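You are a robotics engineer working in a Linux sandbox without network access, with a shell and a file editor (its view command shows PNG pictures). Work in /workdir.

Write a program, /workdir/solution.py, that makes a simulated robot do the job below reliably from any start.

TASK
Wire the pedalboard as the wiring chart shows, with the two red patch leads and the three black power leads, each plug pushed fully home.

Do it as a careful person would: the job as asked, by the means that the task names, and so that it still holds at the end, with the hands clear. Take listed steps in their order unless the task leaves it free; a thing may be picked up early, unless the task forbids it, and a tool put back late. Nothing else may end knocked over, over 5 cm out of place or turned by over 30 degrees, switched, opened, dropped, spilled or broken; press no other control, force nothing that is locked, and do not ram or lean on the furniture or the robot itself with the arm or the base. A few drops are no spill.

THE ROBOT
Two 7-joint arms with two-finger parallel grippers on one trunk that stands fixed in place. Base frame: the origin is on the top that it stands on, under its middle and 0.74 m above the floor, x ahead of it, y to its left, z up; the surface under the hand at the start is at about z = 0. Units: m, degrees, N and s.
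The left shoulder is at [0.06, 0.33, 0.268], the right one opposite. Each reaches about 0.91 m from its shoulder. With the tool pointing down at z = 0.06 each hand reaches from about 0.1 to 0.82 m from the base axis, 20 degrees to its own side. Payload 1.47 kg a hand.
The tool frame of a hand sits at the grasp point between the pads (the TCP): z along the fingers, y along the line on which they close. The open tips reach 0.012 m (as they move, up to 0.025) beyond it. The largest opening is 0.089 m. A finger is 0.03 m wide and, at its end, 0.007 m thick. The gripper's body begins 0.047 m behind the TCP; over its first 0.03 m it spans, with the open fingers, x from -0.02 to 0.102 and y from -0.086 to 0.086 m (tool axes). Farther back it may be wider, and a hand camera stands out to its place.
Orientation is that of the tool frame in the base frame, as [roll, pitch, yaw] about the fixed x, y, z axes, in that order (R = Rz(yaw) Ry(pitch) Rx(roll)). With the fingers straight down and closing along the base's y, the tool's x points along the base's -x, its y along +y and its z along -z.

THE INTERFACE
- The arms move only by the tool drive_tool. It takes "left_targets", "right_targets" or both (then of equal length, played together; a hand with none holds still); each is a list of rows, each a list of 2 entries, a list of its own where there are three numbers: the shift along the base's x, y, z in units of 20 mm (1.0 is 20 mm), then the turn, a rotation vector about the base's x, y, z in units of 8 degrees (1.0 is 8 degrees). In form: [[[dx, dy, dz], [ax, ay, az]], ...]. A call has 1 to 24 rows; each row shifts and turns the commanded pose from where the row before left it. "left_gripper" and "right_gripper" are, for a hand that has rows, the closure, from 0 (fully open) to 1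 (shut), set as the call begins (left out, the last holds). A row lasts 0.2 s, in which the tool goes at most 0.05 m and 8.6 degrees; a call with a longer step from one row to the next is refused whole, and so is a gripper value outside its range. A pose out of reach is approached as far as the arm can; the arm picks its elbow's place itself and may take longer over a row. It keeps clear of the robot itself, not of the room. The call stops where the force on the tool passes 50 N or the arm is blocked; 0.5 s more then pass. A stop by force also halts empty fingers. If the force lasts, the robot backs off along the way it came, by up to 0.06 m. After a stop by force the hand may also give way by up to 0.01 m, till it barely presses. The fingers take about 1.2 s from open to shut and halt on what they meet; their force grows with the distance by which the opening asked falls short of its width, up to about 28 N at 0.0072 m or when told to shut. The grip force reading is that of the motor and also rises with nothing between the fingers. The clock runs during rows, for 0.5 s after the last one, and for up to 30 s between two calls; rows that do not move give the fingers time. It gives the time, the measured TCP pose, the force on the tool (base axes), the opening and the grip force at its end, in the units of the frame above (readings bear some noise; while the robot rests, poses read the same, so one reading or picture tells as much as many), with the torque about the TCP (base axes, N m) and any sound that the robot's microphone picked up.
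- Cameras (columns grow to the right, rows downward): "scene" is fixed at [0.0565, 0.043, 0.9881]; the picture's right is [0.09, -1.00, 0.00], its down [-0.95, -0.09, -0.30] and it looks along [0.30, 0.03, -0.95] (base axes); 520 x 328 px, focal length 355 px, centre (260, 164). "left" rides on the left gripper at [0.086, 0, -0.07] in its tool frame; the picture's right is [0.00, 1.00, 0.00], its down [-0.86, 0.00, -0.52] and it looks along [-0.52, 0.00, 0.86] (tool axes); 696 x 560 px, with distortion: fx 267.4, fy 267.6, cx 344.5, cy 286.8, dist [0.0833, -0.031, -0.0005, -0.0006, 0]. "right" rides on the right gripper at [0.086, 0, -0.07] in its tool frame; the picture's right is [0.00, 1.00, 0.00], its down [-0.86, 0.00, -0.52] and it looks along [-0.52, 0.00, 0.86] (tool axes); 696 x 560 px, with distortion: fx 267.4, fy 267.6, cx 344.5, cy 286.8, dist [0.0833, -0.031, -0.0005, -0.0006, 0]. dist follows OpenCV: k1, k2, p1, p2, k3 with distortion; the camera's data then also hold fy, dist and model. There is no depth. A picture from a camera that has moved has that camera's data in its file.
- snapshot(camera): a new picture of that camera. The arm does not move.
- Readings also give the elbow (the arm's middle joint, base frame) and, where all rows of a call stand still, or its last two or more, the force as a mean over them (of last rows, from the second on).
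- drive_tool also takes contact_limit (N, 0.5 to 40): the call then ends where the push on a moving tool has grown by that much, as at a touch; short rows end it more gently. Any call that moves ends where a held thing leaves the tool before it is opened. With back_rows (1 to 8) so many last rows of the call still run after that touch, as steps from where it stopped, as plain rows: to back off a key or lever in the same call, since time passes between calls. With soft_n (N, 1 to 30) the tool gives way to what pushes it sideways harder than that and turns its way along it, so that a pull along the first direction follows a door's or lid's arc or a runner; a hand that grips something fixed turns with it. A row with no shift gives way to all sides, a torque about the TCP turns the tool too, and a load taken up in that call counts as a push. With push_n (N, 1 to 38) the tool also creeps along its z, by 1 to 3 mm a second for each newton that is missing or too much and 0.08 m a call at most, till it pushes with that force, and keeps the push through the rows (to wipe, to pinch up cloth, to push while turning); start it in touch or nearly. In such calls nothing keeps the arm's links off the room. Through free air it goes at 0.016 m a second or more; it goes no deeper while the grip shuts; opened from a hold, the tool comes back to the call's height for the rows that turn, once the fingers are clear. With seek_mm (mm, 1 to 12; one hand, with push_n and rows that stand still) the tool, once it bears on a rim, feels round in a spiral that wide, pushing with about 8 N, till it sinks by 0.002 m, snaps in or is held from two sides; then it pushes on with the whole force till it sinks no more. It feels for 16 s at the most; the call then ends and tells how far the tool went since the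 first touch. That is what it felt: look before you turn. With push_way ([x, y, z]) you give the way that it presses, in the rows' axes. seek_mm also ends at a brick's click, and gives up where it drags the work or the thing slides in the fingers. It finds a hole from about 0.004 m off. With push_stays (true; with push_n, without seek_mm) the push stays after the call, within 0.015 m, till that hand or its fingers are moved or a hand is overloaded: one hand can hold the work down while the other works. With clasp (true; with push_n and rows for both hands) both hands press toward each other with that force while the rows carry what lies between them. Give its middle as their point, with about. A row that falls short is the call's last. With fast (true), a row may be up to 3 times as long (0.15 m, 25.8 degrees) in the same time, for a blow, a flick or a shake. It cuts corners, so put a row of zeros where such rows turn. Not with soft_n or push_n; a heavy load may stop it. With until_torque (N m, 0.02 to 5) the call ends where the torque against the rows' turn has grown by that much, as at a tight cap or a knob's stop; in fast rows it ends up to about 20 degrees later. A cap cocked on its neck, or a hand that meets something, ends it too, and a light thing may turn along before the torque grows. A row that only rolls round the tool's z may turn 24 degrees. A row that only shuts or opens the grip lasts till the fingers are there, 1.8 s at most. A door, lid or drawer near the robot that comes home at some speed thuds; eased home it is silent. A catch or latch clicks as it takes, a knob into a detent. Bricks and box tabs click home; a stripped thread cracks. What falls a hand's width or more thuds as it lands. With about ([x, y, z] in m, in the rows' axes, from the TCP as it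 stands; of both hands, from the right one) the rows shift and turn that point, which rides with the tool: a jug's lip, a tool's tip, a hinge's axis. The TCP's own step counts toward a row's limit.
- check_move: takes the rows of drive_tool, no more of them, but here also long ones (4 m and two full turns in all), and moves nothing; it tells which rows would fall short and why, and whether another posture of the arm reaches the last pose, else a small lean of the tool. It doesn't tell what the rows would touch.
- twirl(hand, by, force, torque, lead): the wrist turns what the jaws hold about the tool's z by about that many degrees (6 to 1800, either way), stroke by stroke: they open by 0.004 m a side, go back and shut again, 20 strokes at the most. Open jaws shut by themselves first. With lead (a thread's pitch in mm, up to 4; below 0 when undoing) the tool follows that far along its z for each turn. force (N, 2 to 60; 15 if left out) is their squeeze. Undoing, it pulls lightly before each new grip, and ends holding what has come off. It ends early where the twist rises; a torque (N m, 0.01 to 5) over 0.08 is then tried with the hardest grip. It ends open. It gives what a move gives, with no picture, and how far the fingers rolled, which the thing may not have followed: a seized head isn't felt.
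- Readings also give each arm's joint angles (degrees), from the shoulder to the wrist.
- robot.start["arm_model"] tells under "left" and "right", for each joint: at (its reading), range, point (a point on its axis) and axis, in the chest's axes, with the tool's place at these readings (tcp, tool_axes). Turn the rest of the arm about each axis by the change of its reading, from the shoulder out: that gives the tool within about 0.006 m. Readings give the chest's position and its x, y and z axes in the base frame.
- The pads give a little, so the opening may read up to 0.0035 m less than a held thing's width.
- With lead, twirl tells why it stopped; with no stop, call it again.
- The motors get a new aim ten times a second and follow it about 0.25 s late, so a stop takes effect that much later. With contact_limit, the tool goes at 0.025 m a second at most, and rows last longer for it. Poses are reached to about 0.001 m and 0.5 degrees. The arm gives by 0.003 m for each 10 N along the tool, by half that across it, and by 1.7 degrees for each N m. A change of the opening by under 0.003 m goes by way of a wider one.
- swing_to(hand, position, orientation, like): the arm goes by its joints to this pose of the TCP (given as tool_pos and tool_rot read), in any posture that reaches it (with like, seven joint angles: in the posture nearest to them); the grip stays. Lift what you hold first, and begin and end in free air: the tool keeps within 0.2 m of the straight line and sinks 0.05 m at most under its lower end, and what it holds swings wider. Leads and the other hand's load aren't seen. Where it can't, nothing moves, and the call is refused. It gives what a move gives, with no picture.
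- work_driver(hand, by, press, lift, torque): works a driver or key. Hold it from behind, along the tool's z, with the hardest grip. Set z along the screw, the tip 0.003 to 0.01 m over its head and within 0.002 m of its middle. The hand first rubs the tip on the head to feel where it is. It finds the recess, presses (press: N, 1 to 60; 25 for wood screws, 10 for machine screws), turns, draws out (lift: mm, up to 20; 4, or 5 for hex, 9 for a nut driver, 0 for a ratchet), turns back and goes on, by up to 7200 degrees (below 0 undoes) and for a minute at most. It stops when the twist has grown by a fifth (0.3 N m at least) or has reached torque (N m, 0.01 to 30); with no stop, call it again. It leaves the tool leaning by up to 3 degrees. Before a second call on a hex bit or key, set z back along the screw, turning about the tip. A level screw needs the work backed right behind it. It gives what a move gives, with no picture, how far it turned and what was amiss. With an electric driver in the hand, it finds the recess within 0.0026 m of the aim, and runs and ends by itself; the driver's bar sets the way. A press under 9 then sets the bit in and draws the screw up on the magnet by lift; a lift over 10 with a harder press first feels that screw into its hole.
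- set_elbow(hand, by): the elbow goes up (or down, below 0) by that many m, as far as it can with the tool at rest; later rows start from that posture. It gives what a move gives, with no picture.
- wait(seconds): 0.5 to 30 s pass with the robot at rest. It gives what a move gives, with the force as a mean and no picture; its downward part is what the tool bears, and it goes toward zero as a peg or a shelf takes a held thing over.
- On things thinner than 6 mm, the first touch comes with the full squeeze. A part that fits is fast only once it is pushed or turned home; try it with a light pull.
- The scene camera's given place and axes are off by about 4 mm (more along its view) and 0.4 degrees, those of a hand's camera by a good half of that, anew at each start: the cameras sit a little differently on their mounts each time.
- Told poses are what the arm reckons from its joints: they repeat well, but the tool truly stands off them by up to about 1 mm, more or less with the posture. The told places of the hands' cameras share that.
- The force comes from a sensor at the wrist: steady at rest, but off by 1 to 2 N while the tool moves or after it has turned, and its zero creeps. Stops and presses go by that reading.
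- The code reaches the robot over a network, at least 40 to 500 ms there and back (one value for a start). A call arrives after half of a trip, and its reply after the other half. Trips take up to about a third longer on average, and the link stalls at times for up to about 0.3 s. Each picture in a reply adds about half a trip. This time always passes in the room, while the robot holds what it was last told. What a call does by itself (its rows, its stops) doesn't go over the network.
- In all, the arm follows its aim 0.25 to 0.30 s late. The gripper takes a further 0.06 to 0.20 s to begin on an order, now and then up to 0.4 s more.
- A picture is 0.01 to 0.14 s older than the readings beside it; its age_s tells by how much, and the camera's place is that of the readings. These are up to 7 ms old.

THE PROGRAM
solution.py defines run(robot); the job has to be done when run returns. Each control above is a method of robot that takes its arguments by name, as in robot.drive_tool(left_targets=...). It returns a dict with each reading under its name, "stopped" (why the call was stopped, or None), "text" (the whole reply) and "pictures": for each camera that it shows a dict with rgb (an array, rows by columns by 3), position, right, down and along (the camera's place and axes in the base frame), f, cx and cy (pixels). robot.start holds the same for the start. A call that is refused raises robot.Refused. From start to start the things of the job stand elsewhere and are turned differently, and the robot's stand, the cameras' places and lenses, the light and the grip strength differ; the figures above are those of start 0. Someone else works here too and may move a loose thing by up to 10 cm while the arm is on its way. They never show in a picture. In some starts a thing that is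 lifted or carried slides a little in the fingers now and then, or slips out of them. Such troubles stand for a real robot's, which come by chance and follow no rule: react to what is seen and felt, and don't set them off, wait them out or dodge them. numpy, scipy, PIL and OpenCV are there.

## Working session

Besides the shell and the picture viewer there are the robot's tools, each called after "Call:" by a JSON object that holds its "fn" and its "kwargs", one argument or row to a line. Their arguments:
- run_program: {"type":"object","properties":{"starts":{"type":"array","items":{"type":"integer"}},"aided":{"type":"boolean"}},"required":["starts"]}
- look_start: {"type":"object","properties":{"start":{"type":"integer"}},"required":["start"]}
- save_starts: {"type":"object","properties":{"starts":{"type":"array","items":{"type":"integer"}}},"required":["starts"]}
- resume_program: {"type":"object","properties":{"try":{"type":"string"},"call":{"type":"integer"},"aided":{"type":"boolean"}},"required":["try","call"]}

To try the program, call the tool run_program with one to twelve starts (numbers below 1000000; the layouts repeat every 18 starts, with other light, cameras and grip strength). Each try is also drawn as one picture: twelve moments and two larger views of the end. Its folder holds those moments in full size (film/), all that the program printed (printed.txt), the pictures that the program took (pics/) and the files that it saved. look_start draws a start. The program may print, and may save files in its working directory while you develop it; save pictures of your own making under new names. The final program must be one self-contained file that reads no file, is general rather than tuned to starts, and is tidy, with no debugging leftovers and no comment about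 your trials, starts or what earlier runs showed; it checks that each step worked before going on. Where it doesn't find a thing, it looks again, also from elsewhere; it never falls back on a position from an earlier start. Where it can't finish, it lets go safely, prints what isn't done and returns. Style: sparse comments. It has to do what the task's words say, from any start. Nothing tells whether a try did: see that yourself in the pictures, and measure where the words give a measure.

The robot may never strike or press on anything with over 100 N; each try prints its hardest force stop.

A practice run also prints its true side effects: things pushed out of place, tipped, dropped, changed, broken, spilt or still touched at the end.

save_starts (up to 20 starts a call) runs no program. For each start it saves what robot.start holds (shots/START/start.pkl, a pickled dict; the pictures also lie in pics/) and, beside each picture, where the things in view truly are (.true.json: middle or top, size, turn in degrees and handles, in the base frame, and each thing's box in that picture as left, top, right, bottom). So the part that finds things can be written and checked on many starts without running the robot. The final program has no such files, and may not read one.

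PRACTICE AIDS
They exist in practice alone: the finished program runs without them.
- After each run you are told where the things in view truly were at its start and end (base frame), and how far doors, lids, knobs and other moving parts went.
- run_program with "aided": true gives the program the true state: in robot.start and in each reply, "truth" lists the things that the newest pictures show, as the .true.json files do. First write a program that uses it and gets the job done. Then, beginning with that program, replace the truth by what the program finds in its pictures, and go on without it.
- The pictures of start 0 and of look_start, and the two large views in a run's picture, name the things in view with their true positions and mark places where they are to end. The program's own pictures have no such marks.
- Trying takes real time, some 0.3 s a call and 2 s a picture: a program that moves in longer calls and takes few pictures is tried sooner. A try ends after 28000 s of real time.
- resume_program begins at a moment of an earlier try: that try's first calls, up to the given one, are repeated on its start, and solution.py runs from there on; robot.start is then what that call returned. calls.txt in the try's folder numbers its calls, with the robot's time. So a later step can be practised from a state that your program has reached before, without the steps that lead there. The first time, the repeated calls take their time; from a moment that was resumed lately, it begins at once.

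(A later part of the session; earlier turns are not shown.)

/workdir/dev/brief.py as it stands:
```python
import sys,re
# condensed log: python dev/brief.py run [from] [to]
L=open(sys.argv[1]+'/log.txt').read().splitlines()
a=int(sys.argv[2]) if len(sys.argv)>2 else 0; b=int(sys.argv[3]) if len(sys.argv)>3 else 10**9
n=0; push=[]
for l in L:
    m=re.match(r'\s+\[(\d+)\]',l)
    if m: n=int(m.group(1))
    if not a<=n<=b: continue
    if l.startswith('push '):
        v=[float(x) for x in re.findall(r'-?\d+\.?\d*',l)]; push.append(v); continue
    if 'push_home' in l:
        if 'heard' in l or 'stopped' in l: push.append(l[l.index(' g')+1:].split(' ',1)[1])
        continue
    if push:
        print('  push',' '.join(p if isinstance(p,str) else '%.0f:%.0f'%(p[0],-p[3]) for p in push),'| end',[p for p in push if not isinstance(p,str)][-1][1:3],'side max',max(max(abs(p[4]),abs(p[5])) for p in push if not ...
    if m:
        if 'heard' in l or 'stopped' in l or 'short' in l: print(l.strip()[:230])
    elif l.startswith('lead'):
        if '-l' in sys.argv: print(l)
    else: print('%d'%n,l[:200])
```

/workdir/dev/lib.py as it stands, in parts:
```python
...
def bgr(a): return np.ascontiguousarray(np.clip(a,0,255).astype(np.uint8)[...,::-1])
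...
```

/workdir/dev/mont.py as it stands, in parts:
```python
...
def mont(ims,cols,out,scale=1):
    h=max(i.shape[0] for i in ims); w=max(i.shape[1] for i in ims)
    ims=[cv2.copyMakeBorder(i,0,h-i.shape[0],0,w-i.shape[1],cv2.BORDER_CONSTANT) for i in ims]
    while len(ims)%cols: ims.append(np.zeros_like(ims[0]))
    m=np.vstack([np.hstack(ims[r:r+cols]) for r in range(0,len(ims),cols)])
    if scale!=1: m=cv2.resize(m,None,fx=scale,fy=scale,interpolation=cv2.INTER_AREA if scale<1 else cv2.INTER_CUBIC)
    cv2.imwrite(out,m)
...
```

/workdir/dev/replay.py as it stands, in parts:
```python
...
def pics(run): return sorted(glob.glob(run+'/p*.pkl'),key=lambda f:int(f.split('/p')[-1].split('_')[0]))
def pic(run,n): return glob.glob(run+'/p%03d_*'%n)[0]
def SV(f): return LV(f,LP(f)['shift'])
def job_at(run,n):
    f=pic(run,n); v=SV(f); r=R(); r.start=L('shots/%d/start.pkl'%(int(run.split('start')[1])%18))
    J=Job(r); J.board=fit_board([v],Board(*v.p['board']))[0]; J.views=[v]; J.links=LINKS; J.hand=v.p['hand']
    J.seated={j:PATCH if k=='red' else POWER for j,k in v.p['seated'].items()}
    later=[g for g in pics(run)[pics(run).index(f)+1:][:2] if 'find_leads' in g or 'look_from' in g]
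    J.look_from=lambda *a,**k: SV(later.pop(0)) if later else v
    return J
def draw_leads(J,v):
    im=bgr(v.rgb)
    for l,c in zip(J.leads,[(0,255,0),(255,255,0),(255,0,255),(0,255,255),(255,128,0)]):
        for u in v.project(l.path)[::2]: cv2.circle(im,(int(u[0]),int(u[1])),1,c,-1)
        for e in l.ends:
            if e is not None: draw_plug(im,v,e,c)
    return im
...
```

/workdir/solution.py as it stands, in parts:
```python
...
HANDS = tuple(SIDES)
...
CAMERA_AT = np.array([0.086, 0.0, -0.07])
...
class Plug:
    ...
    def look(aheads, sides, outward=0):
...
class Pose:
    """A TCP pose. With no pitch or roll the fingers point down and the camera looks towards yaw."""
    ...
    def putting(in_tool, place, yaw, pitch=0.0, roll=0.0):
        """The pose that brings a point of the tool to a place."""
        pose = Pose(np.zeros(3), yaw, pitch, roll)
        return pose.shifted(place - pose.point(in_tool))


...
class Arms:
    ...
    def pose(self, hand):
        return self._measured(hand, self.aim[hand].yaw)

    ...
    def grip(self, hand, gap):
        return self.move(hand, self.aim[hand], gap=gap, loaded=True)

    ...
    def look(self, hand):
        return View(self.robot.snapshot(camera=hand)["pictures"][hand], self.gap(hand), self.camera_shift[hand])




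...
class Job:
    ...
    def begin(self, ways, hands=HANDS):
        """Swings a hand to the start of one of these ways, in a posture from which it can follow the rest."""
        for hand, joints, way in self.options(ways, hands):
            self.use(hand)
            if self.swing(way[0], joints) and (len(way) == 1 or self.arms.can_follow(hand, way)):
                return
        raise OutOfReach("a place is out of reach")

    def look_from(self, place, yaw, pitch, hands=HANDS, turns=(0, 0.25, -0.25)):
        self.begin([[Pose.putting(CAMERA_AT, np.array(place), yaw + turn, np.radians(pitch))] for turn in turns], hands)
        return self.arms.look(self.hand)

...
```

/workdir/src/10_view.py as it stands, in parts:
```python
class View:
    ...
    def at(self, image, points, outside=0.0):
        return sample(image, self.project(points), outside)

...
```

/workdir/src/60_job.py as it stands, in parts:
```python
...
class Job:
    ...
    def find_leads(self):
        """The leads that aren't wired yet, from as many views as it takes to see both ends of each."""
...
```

```bash
cd /workdir && awk '/\[59\]/,/\[107\]/' runs/012_start47/log.txt | grep -v '^lead\|^options' | sed 's/J\[[^]]*\] //' | cut -c1-330; ls runs/012_start47/p0[6-9]* runs/012_start47/p10*
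```

```text
   [59] snapshot right overview
hindrances [[0.0, 0.43]]
MOVE black 7 [-50.  65.]
   [60] 82.9s park~ r [229.7, -310.0, 520.3] [180.0, 0.3, 151.2] F[-1.1, 0.6, -1.5] g21.6 
   [61] 85.7s look_down~ l [369.7, 196.4, 159.9] [-179.9, 0.2, -76.2] F[-0.2, -0.1, 0.5] g21.9 
   [62] snapshot left look_closely
hover [-2.8  4.2  0. ] 0.0 1.0 back 0.019 open 0.016 entry 30 roll 0 risk 0.52 tilt 0.0
   [63] 87.4s pick_up~ l [382.2, 141.7, 160.3] [-179.9, 0.3, -76.1] F[-0.3, 0.0, 0.2] g21.9 
   [64] check ['left_targets'] 'every row is in reach'
   [65] 89.0s come_down l [382.3, 141.0, 46.2] [179.9, -0.3, -76.1] F[-0.1, -0.2, 0.4] g15.9 
   [66] 90.5s come_down l [381.5, 141.4, 29.2] [-180.0, -0.4, -76.1] F[0.1, -0.1, 0.0] g15.9 
   [67] 91.5s come_down l [382.0, 141.1, 26.0] [-180.0, -0.4, -76.1] F[0.0, -0.1, 0.1] g15.9 
   [68] 93.4s come_down l [387.1, 122.1, 27.5] [-179.7, -0.3, -75.5] F[0.0, -0.8, 2.6] g15.9 stopped in row 6 (left hand): the force on the tool changed by as much as was asked; the commanded pose now lies on the row's line, as far along as the tool got
SETBACK the left hand didn't get there: stopped in row 6 (left hand): the force on the tool changed by as much as was asked; the commanded pose now lies on the row's line, as far along as the tool got
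   [69] 94.5s let_go l [386.1, 122.9, 27.4] [180.0, -0.2, -75.7] F[-1.7, -1.2, 3.1] g21.9 
   [70] 95.6s let_go l [387.0, 123.2, 56.5] [179.9, -0.1, -75.6] F[0.1, 0.3, -0.1] g21.9 
   [71] 97.0s overview l [386.5, 123.6, 158.9] [179.9, -0.2, -75.5] F[0.2, 0.0, -0.1] g21.9 
   [72] 100.0s overview~ l [437.6, 50.0, 240.5] [-180.0, -25.1, -177.5] F[0.0, -0.1, -0.4] g21.9 
   [73] snapshot left overview
hindrances [[0.0, 0.42]]
MOVE black 7 [-49.  74.]
   [74] 106.9s look_down~ l [380.8, 208.7, 159.6] [-180.0, -0.2, -83.0] F[-0.1, 0.0, 0.1] g21.9 
   [75] snapshot left look_closely
hover [-0.7  1.4  0. ] 0.0 1.0 back 0.019 open 0.016 entry 30 roll 0 risk 0.45 tilt 0.0
   [76] 108.7s pick_up~ l [388.0, 149.2, 159.9] [180.0, 0.0, -83.1] F[0.2, 0.0, -0.2] g21.9 
   [77] check ['left_targets'] 'every row is in reach'
   [78] 110.3s come_down l [386.8, 148.8, 46.4] [179.9, -0.1, -83.2] F[0.0, -0.3, 0.1] g15.9 
   [79] 111.9s come_down l [387.7, 149.7, 29.0] [-180.0, -0.1, -83.2] F[-0.1, 0.0, -0.1] g15.9 
   [80] 112.8s come_down l [387.4, 148.6, 27.5] [-179.6, -0.2, -82.6] F[-2.6, -0.2, 3.4] g15.7 
   [81] 114.0s come_down l [388.6, 143.0, 28.0] [-179.4, -0.3, -82.4] F[-0.1, 0.0, 0.0] g15.9 stops so far: 1, the hardest at 50 N | stopped in row 3 (left hand): the force on the tool passed its limit at 50 N (the readings are from after the stop); the commanded pose is now the measured one
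SETBACK the left hand didn't get there: stopped in row 3 (left hand): the force on the tool passed its limit at 50 N (the readings are from after the stop); the commanded pose is now the measured one
   [82] 115.1s let_go l [388.4, 143.0, 28.2] [-179.3, -0.2, -82.5] F[-0.9, -0.4, 0.6] g21.9 stops so far: 1, the hardest at 50 N
   [83] 116.2s let_go l [388.5, 142.9, 58.5] [-179.4, -0.3, -82.5] F[0.1, 0.0, 0.1] g21.9 stops so far: 1, the hardest at 50 N
   [84] 117.6s overview l [388.2, 143.1, 160.0] [-179.4, -0.3, -82.5] F[0.2, -0.4, -0.1] g21.9 stops so far: 1, the hardest at 50 N
   [85] 120.4s overview~ l [436.6, 50.7, 239.9] [-180.0, -24.9, -177.3] F[0.0, -0.2, -0.3] g21.9 stops so far: 1, the hardest at 50 N
   [86] snapshot left overview
hindrances [[0.0, 0.47]]
MOVE black 7 [-48.  74.]
   [87] 128.3s look_down~ l [380.4, 209.0, 159.9] [-179.9, -0.1, -82.8] F[-0.2, -0.1, 0.0] g21.9 stops so far: 1, the hardest at 50 N
   [88] snapshot left look_closely
hover [0. 1. 0.] 0.0 1.0 back 0.019 open 0.016 entry 40 roll 0 risk 0.52 tilt 0.0
   [89] 130.1s pick_up~ l [387.1, 158.5, 160.1] [180.0, 0.0, -82.9] F[-0.2, -0.2, -0.4] g21.9 stops so far: 1, the hardest at 50 N
   [90] check ['left_targets'] 'every row is in reach'
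   [91] 131.7s come_down l [386.4, 158.7, 45.7] [179.9, 0.0, -82.9] F[-0.2, 0.2, -0.2] g15.9 stops so far: 1, the hardest at 50 N
   [92] 133.2s come_down l [386.4, 159.3, 29.4] [180.0, -0.1, -82.9] F[0.1, 0.2, 0.1] g15.9 stops so far: 1, the hardest at 50 N
   [93] 134.2s come_down l [386.6, 159.7, 26.1] [180.0, -0.1, -82.9] F[0.1, 0.1, 0.1] g15.9 stops so far: 1, the hardest at 50 N
   [94] 135.5s come_down l [387.3, 157.1, 26.2] [-179.9, -0.3, -82.5] F[0.0, 0.1, -0.1] g15.9 stops so far: 1, the hardest at 50 N | stopped in row 3 (left hand): the force on the tool changed by as much as was asked; the commanded pose now lies on the row's line, as far along as the tool got
SETBACK the left hand didn't get there: stopped in row 3 (left hand): the force on the tool changed by as much as was asked; the commanded pose now lies on the row's line, as far along as the tool got
   [95] 136.8s let_go l [387.1, 157.4, 26.0] [-179.9, -0.3, -83.0] F[-0.8, 1.1, 0.0] g21.9 stops so far: 1, the hardest at 50 N
   [96] 137.9s let_go l [386.9, 157.1, 56.3] [-179.9, -0.3, -83.1] F[0.0, -0.1, -0.1] g21.9 stops so far: 1, the hardest at 50 N
   [97] 139.3s overview l [386.1, 157.2, 160.2] [-179.8, -0.3, -83.1] F[0.1, -0.1, 0.3] g21.9 stops so far: 1, the hardest at 50 N
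   [98] 142.0s overview~ l [435.8, 51.0, 239.6] [179.8, -24.9, -177.3] F[0.3, -0.2, -0.2] g21.9 stops so far: 1, the hardest at 50 N
   [99] snapshot left overview
hindrances [[0.0, 10.0]]
MOVE black None [-48.  74.]
   [100] 149.8s look_down~ l [411.7, 131.8, 160.1] [-179.8, 0.0, -101.8] F[0.3, -0.1, 0.0] g21.9 stops so far: 1, the hardest at 50 N
   [101] snapshot left draw_out
   [102] 151.3s draw_out~ l [393.4, 47.5, 160.1] [-179.9, 0.2, -102.0] F[0.1, 0.0, 0.0] g21.9 stops so far: 1, the hardest at 50 N
   [103] check ['left_targets'] 'every row is in reach'
draw out [-49.  -1.  26.] 75 centred 0 back 0.052 risk 0.36 to [-159.    3.   26.] 110
   [104] 153.0s come_down l [394.3, 48.4, 45.3] [179.6, -0.3, -101.9] F[0.1, 0.0, -0.2] g15.9 stops so far: 1, the hardest at 50 N
   [105] 154.5s come_down l [394.5, 48.1, 29.3] [179.8, -0.3, -101.9] F[0.2, -0.2, 0.1] g15.9 stops so far: 1, the hardest at 50 N
   [106] 155.4s come_down l [394.5, 48.2, 28.4] [-179.5, 0.1, -101.8] F[-1.7, 1.5, 4.8] g15.9 stops so far: 1, the hardest at 50 N
SETBACK a finger came down on something
   [107] 157.1s let_go l [394.4, 48.3, 28.6] [-179.3, 0.1, -101.8] F[-1.6, -0.4, 0.9] g21.9 stops so far: 1, the hardest at 50 N
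runs/012_start47/p062_look_closely.pkl
runs/012_start47/p073_overview.pkl
runs/012_start47/p075_look_closely.pkl
runs/012_start47/p086_overview.pkl
runs/012_start47/p088_look_closely.pkl
runs/012_start47/p099_overview.pkl
runs/012_start47/p101_draw_out.pkl
```

```bash
cd /workdir && cat dev/lib.py dev/mont.py; cat > /tmp/a.py <<'E'
exec(open('/workdir/dev/replay.py').read())
ims=[]
for n in (62,75,88,101):
    v=SV(pic('runs/012_start47',n)); im=bgr(v.rgb)[120:440,170:520]
    ims.append(cv2.resize(im,None,fx=2,fy=2,interpolation=cv2.INTER_CUBIC))
cv2.imwrite('v/a.png',np.vstack([np.hstack(ims[:2]),np.hstack(ims[2:])]))
E
python /tmp/a.py
```

```text
import glob,json,pickle,sys,time,os
import numpy as np, cv2
sys.path.insert(0,'/workdir/dev')
from mont import mont
for f in sorted(glob.glob('/workdir/src/*.py')): exec(compile(open(f).read(),f,'exec'),globals())
def L(f): return pickle.load(open(f,'rb'))
def bgr(a): return np.ascontiguousarray(np.clip(a,0,255).astype(np.uint8)[...,::-1])
def poly(im,uv,c,closed=False,w=1): cv2.polylines(im,[np.round(np.asarray(uv)*16).astype(np.int32).reshape(-1,1,2)],closed,c,w,cv2.LINE_AA,4)
def draw_board(im,v,B):
    for b in range(4):
        m=box_middle(b); poly(im,v.project(B.world([(0,m-.049,.064),(0,m+.049,.064),(.11,m+.049,.064),(.11,m-.049,.064)])),(0,255,0),True)
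def LP(f):
    p=L(f)
    if 'png' in p: p['rgb']=cv2.imdecode(p['png'],1)
    return p
def LV(f,shift=np.zeros(3)):
    p=LP(f); v=View(p,p['state'][p['hand']+'_finger_gap'],shift); v.p=p; return v
def draw_plug(im,v,p,c=(0,255,0)):
    s=beside(p.yaw)*p.kind.radius
    poly(im,v.project(np.array([p.front+s,p.at(-p.kind.body)+s,p.at(-p.kind.body)-s,p.front-s,p.at(p.kind.pin)])),c,True)
    u=v.project(p.middle); cv2.putText(im,'%.2f'%p.score,(int(u[0])-12,int(u[1])-9),0,0.35,c)
def true_plugs(T,kind):
    nm='patch plug' if kind is PATCH else 'power plug'
    return [np.array(t['centre']) for t in T if t['name']==nm]
def centre_of(p): return p.at((p.kind.pin-p.kind.body-p.kind.relief)/2)
def note(*a): print(*a)
import sys,cv2,numpy as np,pickle
def load(f):
    if f.endswith('.pkl'): return cv2.cvtColor(pickle.load(open(f,'rb'))['rgb'],cv2.COLOR_RGB2BGR)
    return cv2.imread(f)
def mont(ims,cols,out,scale=1):
    h=max(i.shape[0] for i in ims); w=max(i.shape[1] for i in ims)
    ims=[cv2.copyMakeBorder(i,0,h-i.shape[0],0,w-i.shape[1],cv2.BORDER_CONSTANT) for i in ims]
    while len(ims)%cols: ims.append(np.zeros_like(ims[0]))
    m=np.vstack([np.hstack(ims[r:r+cols]) for r in range(0,len(ims),cols)])
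    if scale!=1: m=cv2.resize(m,None,fx=scale,fy=scale,interpolation=cv2.INTER_AREA if scale<1 else cv2.INTER_CUBIC)
    cv2.imwrite(out,m)
if __name__=='__main__':
    mont([load(f) for f in sys.argv[4:]],int(sys.argv[2]),sys.argv[1],float(sys.argv[3]))
```

View /workdir/v/a.png

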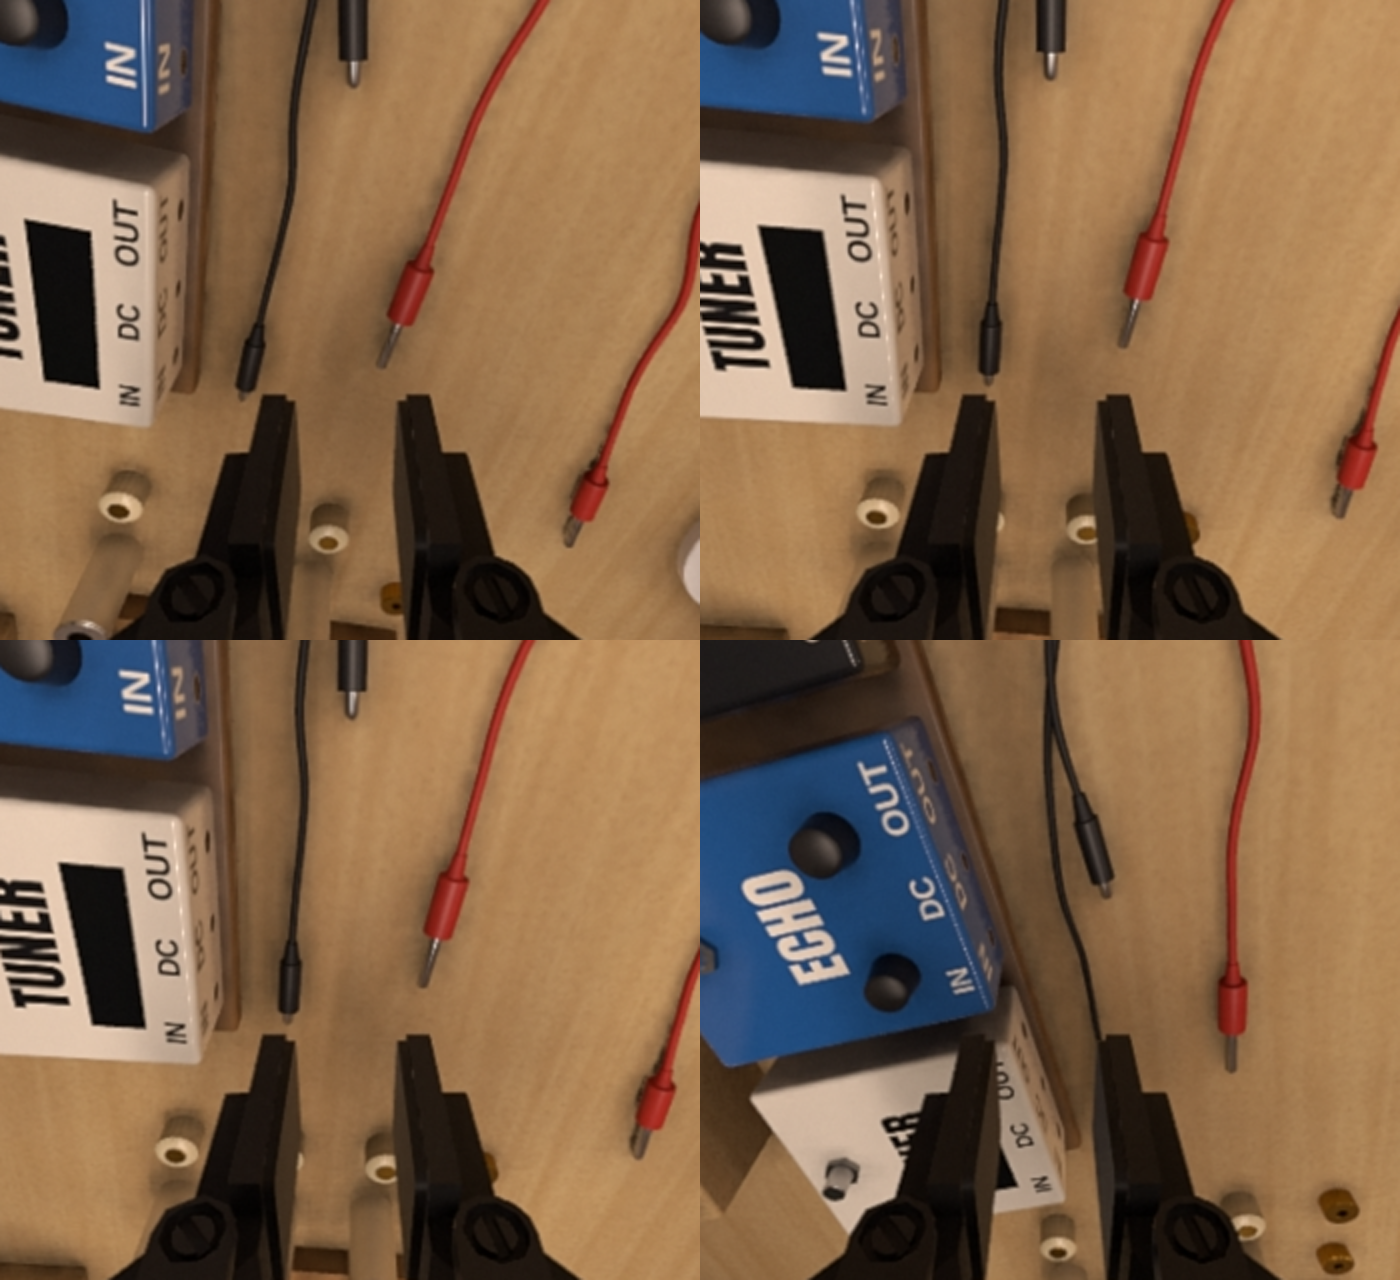

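```bash
cd /workdir && cat dev/exp.py dev/build.sh; cat > dev/exp.py <<'E'
def run(robot):
    job=Job(robot); A=job.arms
    for h in HANDS: A.grip(h,0.022)
    job.hand='left'
    job.begin([[Pose(np.array([0.42,0.10,0.30]),np.pi/2)],[Pose(np.array([0.42,0.10,0.30]),-np.pi/2)]],['left'])
    job.hand='right'
    print(A.pose('left'))
    job.look_from([0.42,-0.14,0.35],np.pi/2,118,['right'],(0,)) if False else None
    for yaw in (np.pi/2,):
        try:
            job.begin([[Pose.putting(CAMERA_AT,np.array([0.42,-0.13,0.35]),np.pi/2,np.radians(p))] for p in (100,90,80,70,60)],['right'])
        except Setback as e: print(e)
        for gap in (0.016,0.025,0.06):
            A.grip('left',gap); A.look('right'); print(A.pose('left'),A.gap('left'))
        A.grip('left',0.016)
        job.hand='left'
        for t in (0.0,np.pi):
            try:
                job.begin([[Pose(np.array([0.42,0.10,0.30]),t)]],['left'])
                for gap in (0.016,0.025):
                    A.grip('left',gap); A.look('right'); print(A.pose('left'),A.gap('left'))
            except Setback as e: print(e)
E
cat src/*.py dev/exp.py dev/wrap.py > solution.py
```

```text
def run(robot):
    A=Arms(robot); h=min(HANDS,key=lambda h:A.aim[h].place[2]); way=heading(np.radians(3.5)); p0=A.pose(h).place
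    for k in range(24):
        A.move(h,A.aim[h].shifted(0.0005*way),loaded=True,rest=1)
        f=-A.force(h)@way; print(k,round((A.pose(h).place-p0)@way*1000,2),round(f,1),round(np.degrees(A.pose(h).pitch),2),A.sounds); A.sounds=''
        if f>21: break
    for k in range(12):
        A.move(h,A.aim[h].shifted(-0.0005*way),loaded=True,rest=1)
        f=-A.force(h)@way; print(k,round((A.pose(h).place-p0)@way*1000,2),round(f,1),round(np.degrees(A.pose(h).pitch),2),A.sounds); A.sounds=''
        if f<0: break
    A.grip(h,0.022); A.move(h,A.aim[h].shifted(0.15*UP))
cd /workdir && cat src/*.py dev/wrap.py > solution.py && python -m py_compile solution.py && rm -rf __pycache__
```

Call:
{"fn": "run_program", "kwargs": {
  "starts": [47],
  "aided": true
}}

```text
start 47: the program ran to its end; ended at 31 s after 21 calls; force stops 0; side effects: none; picture: runs/013_start47/film.png
truly, at the start (base frame, m): red patch lead middle [0.324, -0.018, 0.003]; patch plug middle [0.337, 0.224, 0.007], turned 4.0 degrees; patch plug middle [0.31, -0.259, 0.007], turned 170.0 degrees; red patch lead middle [0.234, 0.086, 0.003]; patch plug middle [0.196, 0.325, 0.007], turned 19.0 degrees; patch plug middle [0.269, -0.153, 0.007], turned 174.0 degrees; black power lead middle [0.397, 0.085, 0.002]; power plug middle [0.403, 0.272, 0.005], turned 177.0 degrees; power plug middle [0.39, -0.101, 0.005], turned -1.0 degrees; black power lead middle [0.407, -0.088, 0.003]; power plug middle [0.388, 0.098, 0.006], turned -160.0 degrees; power plug middle [0.422, -0.274, 0.005], turned 4.0 degrees; black power lead middle [0.24, -0.048, 0.002]; power plug middle [0.208, 0.136, 0.005], turned -170.0 degrees; power plug middle [0.275, -0.232, 0.005], turned 11.0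 degrees; wiring chart middle [0.661, 0.02, 0.191], turned -90.0 degrees
truly, at the end (base frame, m): red patch lead middle [0.324, -0.018, 0.003]; patch plug middle [0.337, 0.224, 0.007], turned 4.0 degrees; patch plug middle [0.31, -0.259, 0.007], turned 170.0 degrees; red patch lead middle [0.234, 0.086, 0.003]; patch plug middle [0.196, 0.325, 0.007], turned 19.0 degrees; patch plug middle [0.269, -0.153, 0.007], turned 174.0 degrees; black power lead middle [0.397, 0.085, 0.002]; power plug middle [0.403, 0.272, 0.005], turned 177.0 degrees; power plug middle [0.39, -0.101, 0.005], turned -1.0 degrees; black power lead middle [0.407, -0.088, 0.003]; power plug middle [0.388, 0.098, 0.006], turned -160.0 degrees; power plug middle [0.422, -0.274, 0.005], turned 4.0 degrees; black power lead middle [0.24, -0.048, 0.002]; power plug middle [0.208, 0.136, 0.005], turned -170.0 degrees; power plug middle [0.275, -0.232, 0.005], turned 11.0 degrees; pedalboard middle [0.5, 0.053, 0.039], turned -88.0 degrees
Pose(place=array([0.4204, 0.0997, 0.3   ]), yaw=np.float64(1.5707963267948966), pitch=np.float64(0.005235987755982885), roll=np.float64(0.003490658503988442))
Pose(place=array([0.4201, 0.0997, 0.2999]), yaw=np.float64(1.5690509975429023), pitch=np.float64(0.001745329251994221), roll=np.float64(-0.005235987755983107)) 0.0159
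Pose(place=array([0.4202, 0.0997, 0.2999]), yaw=np.float64(1.5690509975429023), pitch=np.float64(0.005235987755982885), roll=np.float64(0.003490658503988442)) 0.0251
Pose(place=array([0.4202, 0.0997, 0.2999]), yaw=np.float64(1.5690509975429023), pitch=np.float64(0.005235987755982885), roll=np.float64(0.003490658503988442)) 0.0599
Pose(place=array([0.4205, 0.1001, 0.2997]), yaw=np.float64(0.0), pitch=np.float64(0.001745329251993999), roll=np.float64(0.0017453292519943437)) 0.0165
Pose(place=array([0.4205, 0.1001, 0.2997]), yaw=np.float64(0.0), pitch=np.float64(0.001745329251993999), roll=np.float64(0.0017453292519943437)) 0.0251
Pose(place=array([0.4199, 0.1   , 0.2995]), yaw=np.float64(3.139847324337799), pitch=np.float64(-2.220446049250313e-16), roll=np.float64(-0.001745329251994221)) 0.0165
Pose(place=array([0.4199, 0.1   , 0.2995]), yaw=np.float64(3.139847324337799), pitch=np.float64(-2.220446049250313e-16), roll=np.float64(-0.001745329251994221)) 0.0251
```

```bash
cd /workdir && ls runs/013_start47/*.pkl; cat > /tmp/a.py <<'E'
exec(open('/workdir/dev/replay.py').read())
ims=[]
fs=pics('runs/013_start47')
# rectified views on the left tool's y-z plane / x-z plane
for f,plane in ((fs[0],'y'),(fs[1],'y'),(fs[3],'x')):
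    v=SV(f); s=v.p['state']
    R=Rotation.from_euler('xyz',s['left_tool_rot'],degrees=True); P=np.array(s['left_tool_pos'])
    a,z=np.meshgrid(np.arange(-0.11,0.11,0.00045),np.arange(-0.16,0.04,0.00045))
    pts=np.stack([0*a,a,z] if plane=='y' else [a,0*a,z],-1)
    im=bgr(v.at(v.rgb,P+R.apply(pts.reshape(-1,3)).reshape(pts.shape))*1.6)
    for k in range(-10,11,2):
        u=int((k*0.01+0.11)/0.00045); cv2.line(im,(u,0),(u,im.shape[0]),(0,160,0),1); cv2.putText(im,str(k*10),(u,12),0,0.35,(0,255,255))
    for h in range(0,180,20):
        u=int((0.0255-h/1000+0.16)/0.00045); cv2.line(im,(0,u),(im.shape[1],u),(0,160,0),1); cv2.putText(im,str(h),(0,u),0,0.35,(0,255,255))
    ims.append(im)
cv2.imwrite('v/a.png',np.hstack(ims))
E
python /tmp/a.py
```

```text
runs/013_start47/p006_run.pkl
runs/013_start47/p008_run.pkl
runs/013_start47/p010_run.pkl
runs/013_start47/p014_run.pkl
runs/013_start47/p016_run.pkl
runs/013_start47/p019_run.pkl
runs/013_start47/p021_run.pkl
```

View /workdir/v/a.png

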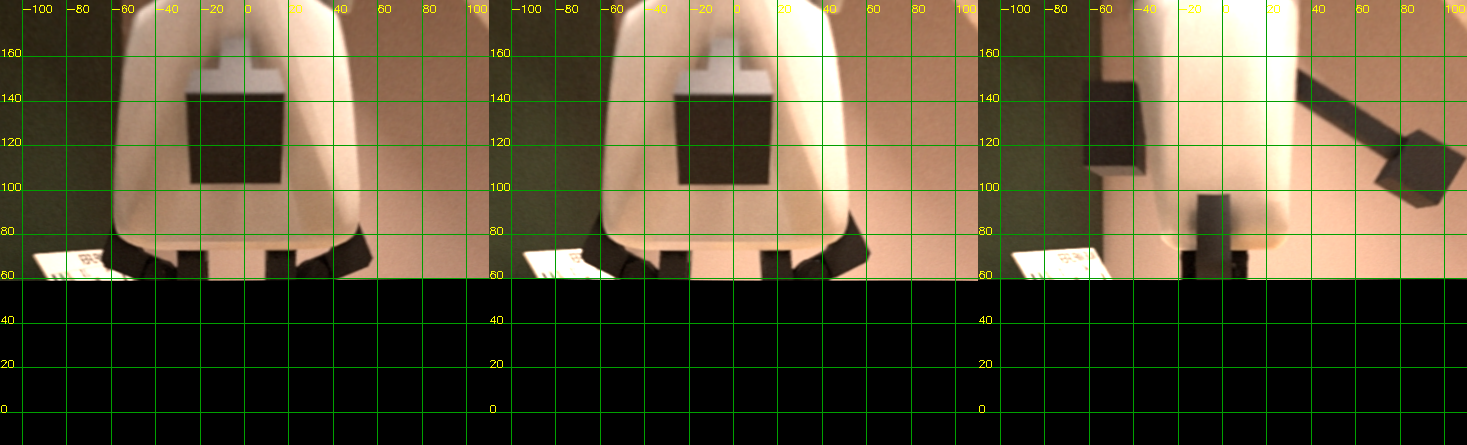

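```bash
cd /workdir && sed -i 's/for p in (100,90,80,70,60)/for p in (62,55,70)/; s/\[0.42,-0.13,0.35\]/[0.42,-0.13,0.32]/' dev/exp.py && cat src/*.py dev/exp.py dev/wrap.py > solution.py
```

```text
(no output)
```

Call:
{"fn": "run_program", "kwargs": {
  "starts": [47],
  "aided": true
}}

```text
start 47: the program ran to its end; ended at 31 s after 22 calls; force stops 0; side effects: none; picture: runs/014_start47/film.png
truly, at the start (base frame, m): red patch lead middle [0.324, -0.018, 0.003]; patch plug middle [0.337, 0.224, 0.007], turned 4.0 degrees; patch plug middle [0.31, -0.259, 0.007], turned 170.0 degrees; red patch lead middle [0.234, 0.086, 0.003]; patch plug middle [0.196, 0.325, 0.007], turned 19.0 degrees; patch plug middle [0.269, -0.153, 0.007], turned 174.0 degrees; black power lead middle [0.397, 0.085, 0.002]; power plug middle [0.403, 0.272, 0.005], turned 177.0 degrees; power plug middle [0.39, -0.101, 0.005], turned -1.0 degrees; black power lead middle [0.407, -0.088, 0.003]; power plug middle [0.388, 0.098, 0.006], turned -160.0 degrees; power plug middle [0.422, -0.274, 0.005], turned 4.0 degrees; black power lead middle [0.24, -0.048, 0.002]; power plug middle [0.208, 0.136, 0.005], turned -170.0 degrees; power plug middle [0.275, -0.232, 0.005], turned 11.0 degrees; wiring chart middle [0.661, 0.02, 0.191], turned -90.0 degrees
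truly, at the end (base frame, m): red patch lead middle [0.324, -0.018, 0.003]; patch plug middle [0.337, 0.224, 0.007], turned 4.0 degrees; patch plug middle [0.31, -0.259, 0.007], turned 170.0 degrees; red patch lead middle [0.234, 0.086, 0.003]; patch plug middle [0.196, 0.325, 0.007], turned 19.0 degrees; patch plug middle [0.269, -0.153, 0.007], turned 174.0 degrees; black power lead middle [0.397, 0.085, 0.002]; power plug middle [0.403, 0.272, 0.005], turned 177.0 degrees; power plug middle [0.39, -0.101, 0.005], turned -1.0 degrees; black power lead middle [0.407, -0.088, 0.003]; power plug middle [0.388, 0.098, 0.006], turned -160.0 degrees; power plug middle [0.422, -0.274, 0.005], turned 4.0 degrees; black power lead middle [0.24, -0.048, 0.002]; power plug middle [0.208, 0.136, 0.005], turned -170.0 degrees; power plug middle [0.275, -0.232, 0.005], turned 11.0 degrees; pedalboard middle [0.5, 0.053, 0.039], turned -88.0 degrees
Pose(place=array([0.4196, 0.0994, 0.2999]), yaw=np.float64(1.565560339038914), pitch=np.float64(0.003490658503988442), roll=np.float64(4.440892098500626e-16))
Pose(place=array([0.4197, 0.1005, 0.3   ]), yaw=np.float64(1.5742869852988854), pitch=np.float64(0.003490658503988664), roll=np.float64(-1.1102230246251565e-16)) 0.0159
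Pose(place=array([0.4197, 0.1005, 0.3   ]), yaw=np.float64(1.5742869852988854), pitch=np.float64(0.003490658503988664), roll=np.float64(-1.1102230246251565e-16)) 0.0251
Pose(place=array([0.4197, 0.1005, 0.3   ]), yaw=np.float64(1.5742869852988854), pitch=np.float64(0.003490658503988664), roll=np.float64(-1.1102230246251565e-16)) 0.0599
Pose(place=array([0.4196, 0.1002, 0.2998]), yaw=np.float64(0.001745329251994221), pitch=np.float64(0.001745329251993999), roll=np.float64(-0.0017453292519943433)) 0.0165
Pose(place=array([0.4196, 0.1002, 0.2997]), yaw=np.float64(0.001745329251994221), pitch=np.float64(0.001745329251993999), roll=np.float64(-0.0017453292519943433)) 0.0251
Pose(place=array([0.4201, 0.1   , 0.3   ]), yaw=np.float64(3.1450833120937816), pitch=np.float64(-0.003490658503988886), roll=np.float64(-0.001745329251994443)) 0.0165
Pose(place=array([0.4201, 0.1   , 0.3   ]), yaw=np.float64(3.1450833120937816), pitch=np.float64(-0.003490658503988886), roll=np.float64(-0.001745329251994443)) 0.0251
```

```bash
cd /workdir && sed -i 's/013_start47/014_start47/; s/np.arange(-0.16,0.04,0.00045)/np.arange(-0.10,0.04,0.0003)/; s/np.arange(-0.11,0.11,0.00045)/np.arange(-0.11,0.11,0.0003)/; s/0.00045/0.0003/g; s/+0.16)/+0.10)/; s/range(-10,11,2)/range(-10,11,1)/; s/range(0,180,20)/range(0,130,10)/; s/((fs\[0\],.y.),(fs\[1\],.y.),(fs\[3\],.x.))/((fs[0],"y"),(fs[3],"x"))/' /tmp/a.py && python /tmp/a.py
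```

```text
(no output)
```

View /workdir/v/a.png

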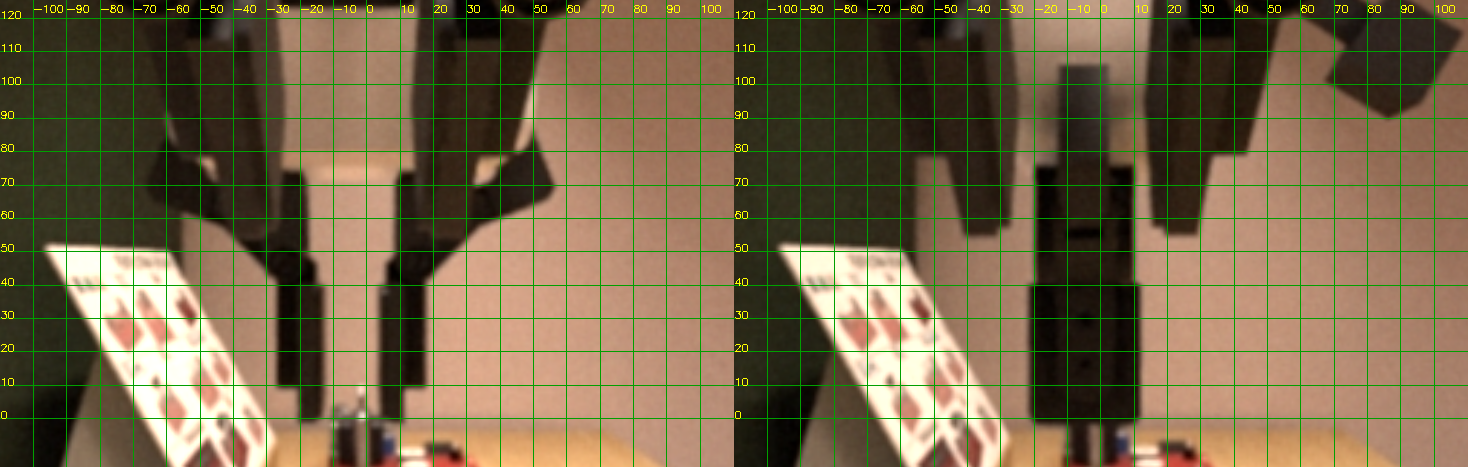

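```bash
cd /workdir && grep -E '^\s+\[(61|62|77|78|33[5-9]|34[0-2]|44[7-9]|46[01]|48[45])\]' runs/012_start51/log.txt | sed 's/J\[[^]]*\] //' | cut -c1-170; cat > /tmp/a.py <<'E'
exec(open('/workdir/dev/replay.py').read())
ims=[]
r='runs/012_start51'
print([os.path.basename(f)[1:-4] for f in pics(r) if 25<int(os.path.basename(f)[1:4])<60 or 325<int(os.path.basename(f)[1:4])<345 or 440<int(os.path.basename(f)[1:4])<450])
for n in (30,328,340,442):
    try: v=SV(pic(r,n))
    except Exception: continue
    ims.append(bgr(v.rgb)[:480])
mont(ims,2,'v/a.png')
E
python /tmp/a.py
```

```text
   [61] 117.9s come_down r [368.9, 1.3, 29.4] [-179.8, 0.0, -97.1] F[-0.1, -0.1, 0.0] g15.5 
   [62] 118.8s come_down r [368.8, 1.4, 28.7] [-179.7, 0.0, -97.1] F[0.0, 0.2, 2.8] g15.5 
   [77] 156.4s come_down r [369.0, -60.0, 29.1] [180.0, 0.0, -85.6] F[-0.4, -0.2, 0.0] g15.5 
   [78] 157.3s come_down r [369.1, -59.8, 28.4] [180.0, 0.2, -85.6] F[-1.0, -1.3, 4.6] g15.8 
   [335] 562.9s come_down r [337.5, -18.6, 26.5] [-179.6, 0.0, 140.0] F[0.0, 0.1, 0.0] g15.5 
   [336] 564.8s come_down r [357.0, -34.7, 26.6] [-179.6, 0.0, 140.0] F[-0.2, -0.3, 0.0] g15.5 
   [337] 566.0s come_down r [357.1, -34.7, 26.4] [-179.6, 0.0, 140.0] F[0.2, 0.0, -0.3] g10.8 
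   [338] 568.3s pick_up r [341.3, -21.9, 105.3] [-179.7, -22.5, 139.8] F[8.7, -2.1, -13.1] g10.8 
   [339] 570.6s sight_jack r [408.9, 154.9, 130.7] [179.9, 10.1, -180.0] F[-0.6, 0.5, -0.7] g10.8 heard: pop, pop
   [340] snapshot right sight_jack
   [341] 572.2s sight_jack r [408.5, 215.3, 129.6] [-180.0, 10.1, -180.0] F[-0.6, 0.4, -0.3] g10.8 
   [342] snapshot right sight_jack
   [447] 709.1s come_down l [298.6, 71.2, 46.4] [179.8, -0.2, -169.2] F[-0.2, 0.7, 0.2] g21.6 
   [448] 710.7s come_down l [298.9, 72.1, 28.9] [179.9, -0.1, -169.2] F[-0.5, -0.3, 0.5] g21.6 
   [449] 711.6s come_down l [299.0, 71.5, 27.9] [-180.0, 0.0, -169.2] F[-0.1, 1.0, 4.7] g21.6 
   [460] 730.2s come_down l [289.5, 68.4, 29.7] [180.0, 0.0, -168.0] F[-0.2, 0.5, 0.4] g21.6 
   [461] 731.1s come_down l [289.9, 67.5, 28.6] [179.9, -0.1, -168.0] F[-1.5, 1.8, 6.5] g22.0 
   [484] 765.2s come_down l [229.4, -26.9, 29.5] [180.0, -0.3, -108.0] F[-0.1, 0.1, 0.1] g16.6 
   [485] 766.1s come_down l [229.8, -27.5, 28.0] [-179.9, -0.2, -107.9] F[-0.4, 1.8, 4.2] g15.8 
['028_set_camera', '030_overview', '032_find_leads', '034_find_leads', '037_draw_out', '051_overview', '053_find_leads', '055_find_leads', '057_draw_out', '328_overview', '330_look_closely', '340_sight_jack', '342_sight_jack', '442_overview', '444_look_closely']
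```

View /workdir/v/a.png

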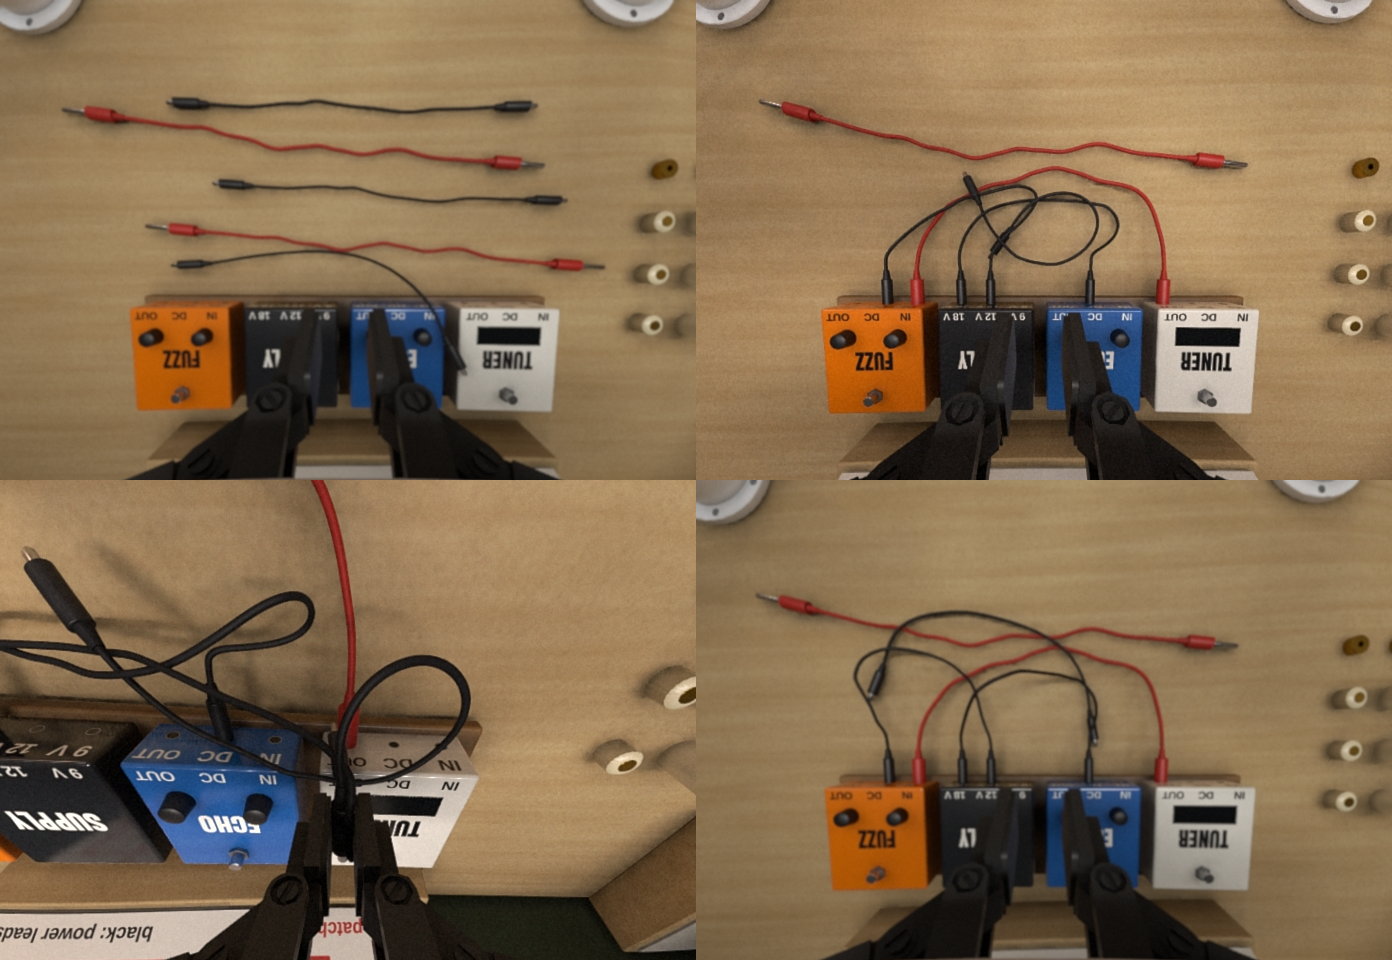

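```bash
cd /workdir && grep -m5 '^lead' runs/012_start51/log.txt; grep -m5 '^lead' runs/012_start37/log.txt; cat > /tmp/a.py <<'E'
exec(open('/workdir/dev/replay.py').read())
note=lambda *a:None
ims=[]
for r in ('runs/012_start51','runs/012_start37'):
    n=[int(os.path.basename(f)[1:4]) for f in pics(r) if 'overview' in f][0]
    J=job_at(r,n); J.find_leads(); ims.append(draw_leads(J,J.views[0])[:480])
r='runs/012_start37'
f=[f for f in pics(r) if 'look_closely' in f][0]; ims.append(bgr(SV(f).rgb)[:480])
v=J.views[0]; ims.append(cv2.resize(bgr(v.rgb)[240:400,30:262],None,fx=3,fy=3,interpolation=cv2.INTER_CUBIC))
mont(ims,2,'v/a.png')
E
python /tmp/a.py; python dev/sum.py runs/012_start37 | head -12 | cut -c1-250
```

```text
lead red 3.2 (None, [-161.0, 189.0], 84, 0.87) (None, [-211.0, -274.0], -96, 0.86)
lead red 4.9 (None, [-42.0, 270.0], 85, 0.81) (None, [-85.0, -196.0], -95, 0.84)
lead black 3.6 (None, [-225.0, -178.0], -91, 0.94) None
lead black 3.9 (None, [-221.0, 194.0], 89, 0.93) None
lead black 23.3 (None, [-118.0, 239.0], 87, 0.82) (None, [-138.0, -134.0], -94, 0.82)
lead red 3.2 (None, [-121.0, 294.0], 83, 0.85) (None, [-178.0, -165.0], -97, 0.89)
lead red 3.0 (None, [-68.0, 202.0], 96, 0.89) (None, [-129.0, -254.0], -99, 0.87)
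lead black 2.1 (None, [-234.0, -121.0], -91, 0.98) (None, [-233.0, 248.0], 91, 0.97)
lead black 11.9 (None, [-111.0, 121.0], 73, 0.94) (None, [-79.0, -240.0], -92, 0.9)
lead black 23.2 (None, [23.0, -289.0], -77, 0.72) (None, [-54.0, 74.0], 103, 0.93)
== runs/012_start37
    17 camera right [-1.2  1.8  9.4] [0, 1, 2, 3, 4, 5, 6, 7, 8, 9, 10, 11]
    28 camera left [-1.5  1.6 -0.6] [0, 1, 2, 3, 4, 5, 6, 7, 8, 9, 10, 11]
30 b8 [ 23 -289] s1.0 b19 e0 r0 k0.0
    [41] 52.5s sight_jack r [415.6, -81.9, 130.3] [179.8, 7.2, 164.7] F[-0.6, 0.2, -0.5] g0.0 heard: thud | stopped in row 10 (right hand): the held thing left the tool; the 
    41 SETBACK the right hand didn't get there: stopped in row 10 (right hand): the held thing left the tool; the commanded pose is now the measured one
53 bNone None
    53 SETBACK a cable is out of reach
59 bNone [ -17 -262]
    63 draw out [ -61. -129.   26.] -62 centred 0 back 0.12 risk 0.85 to [-171.  -27.   26.] -62
    66 SETBACK a finger came down on something
75 bNone [ -18 -262]
```

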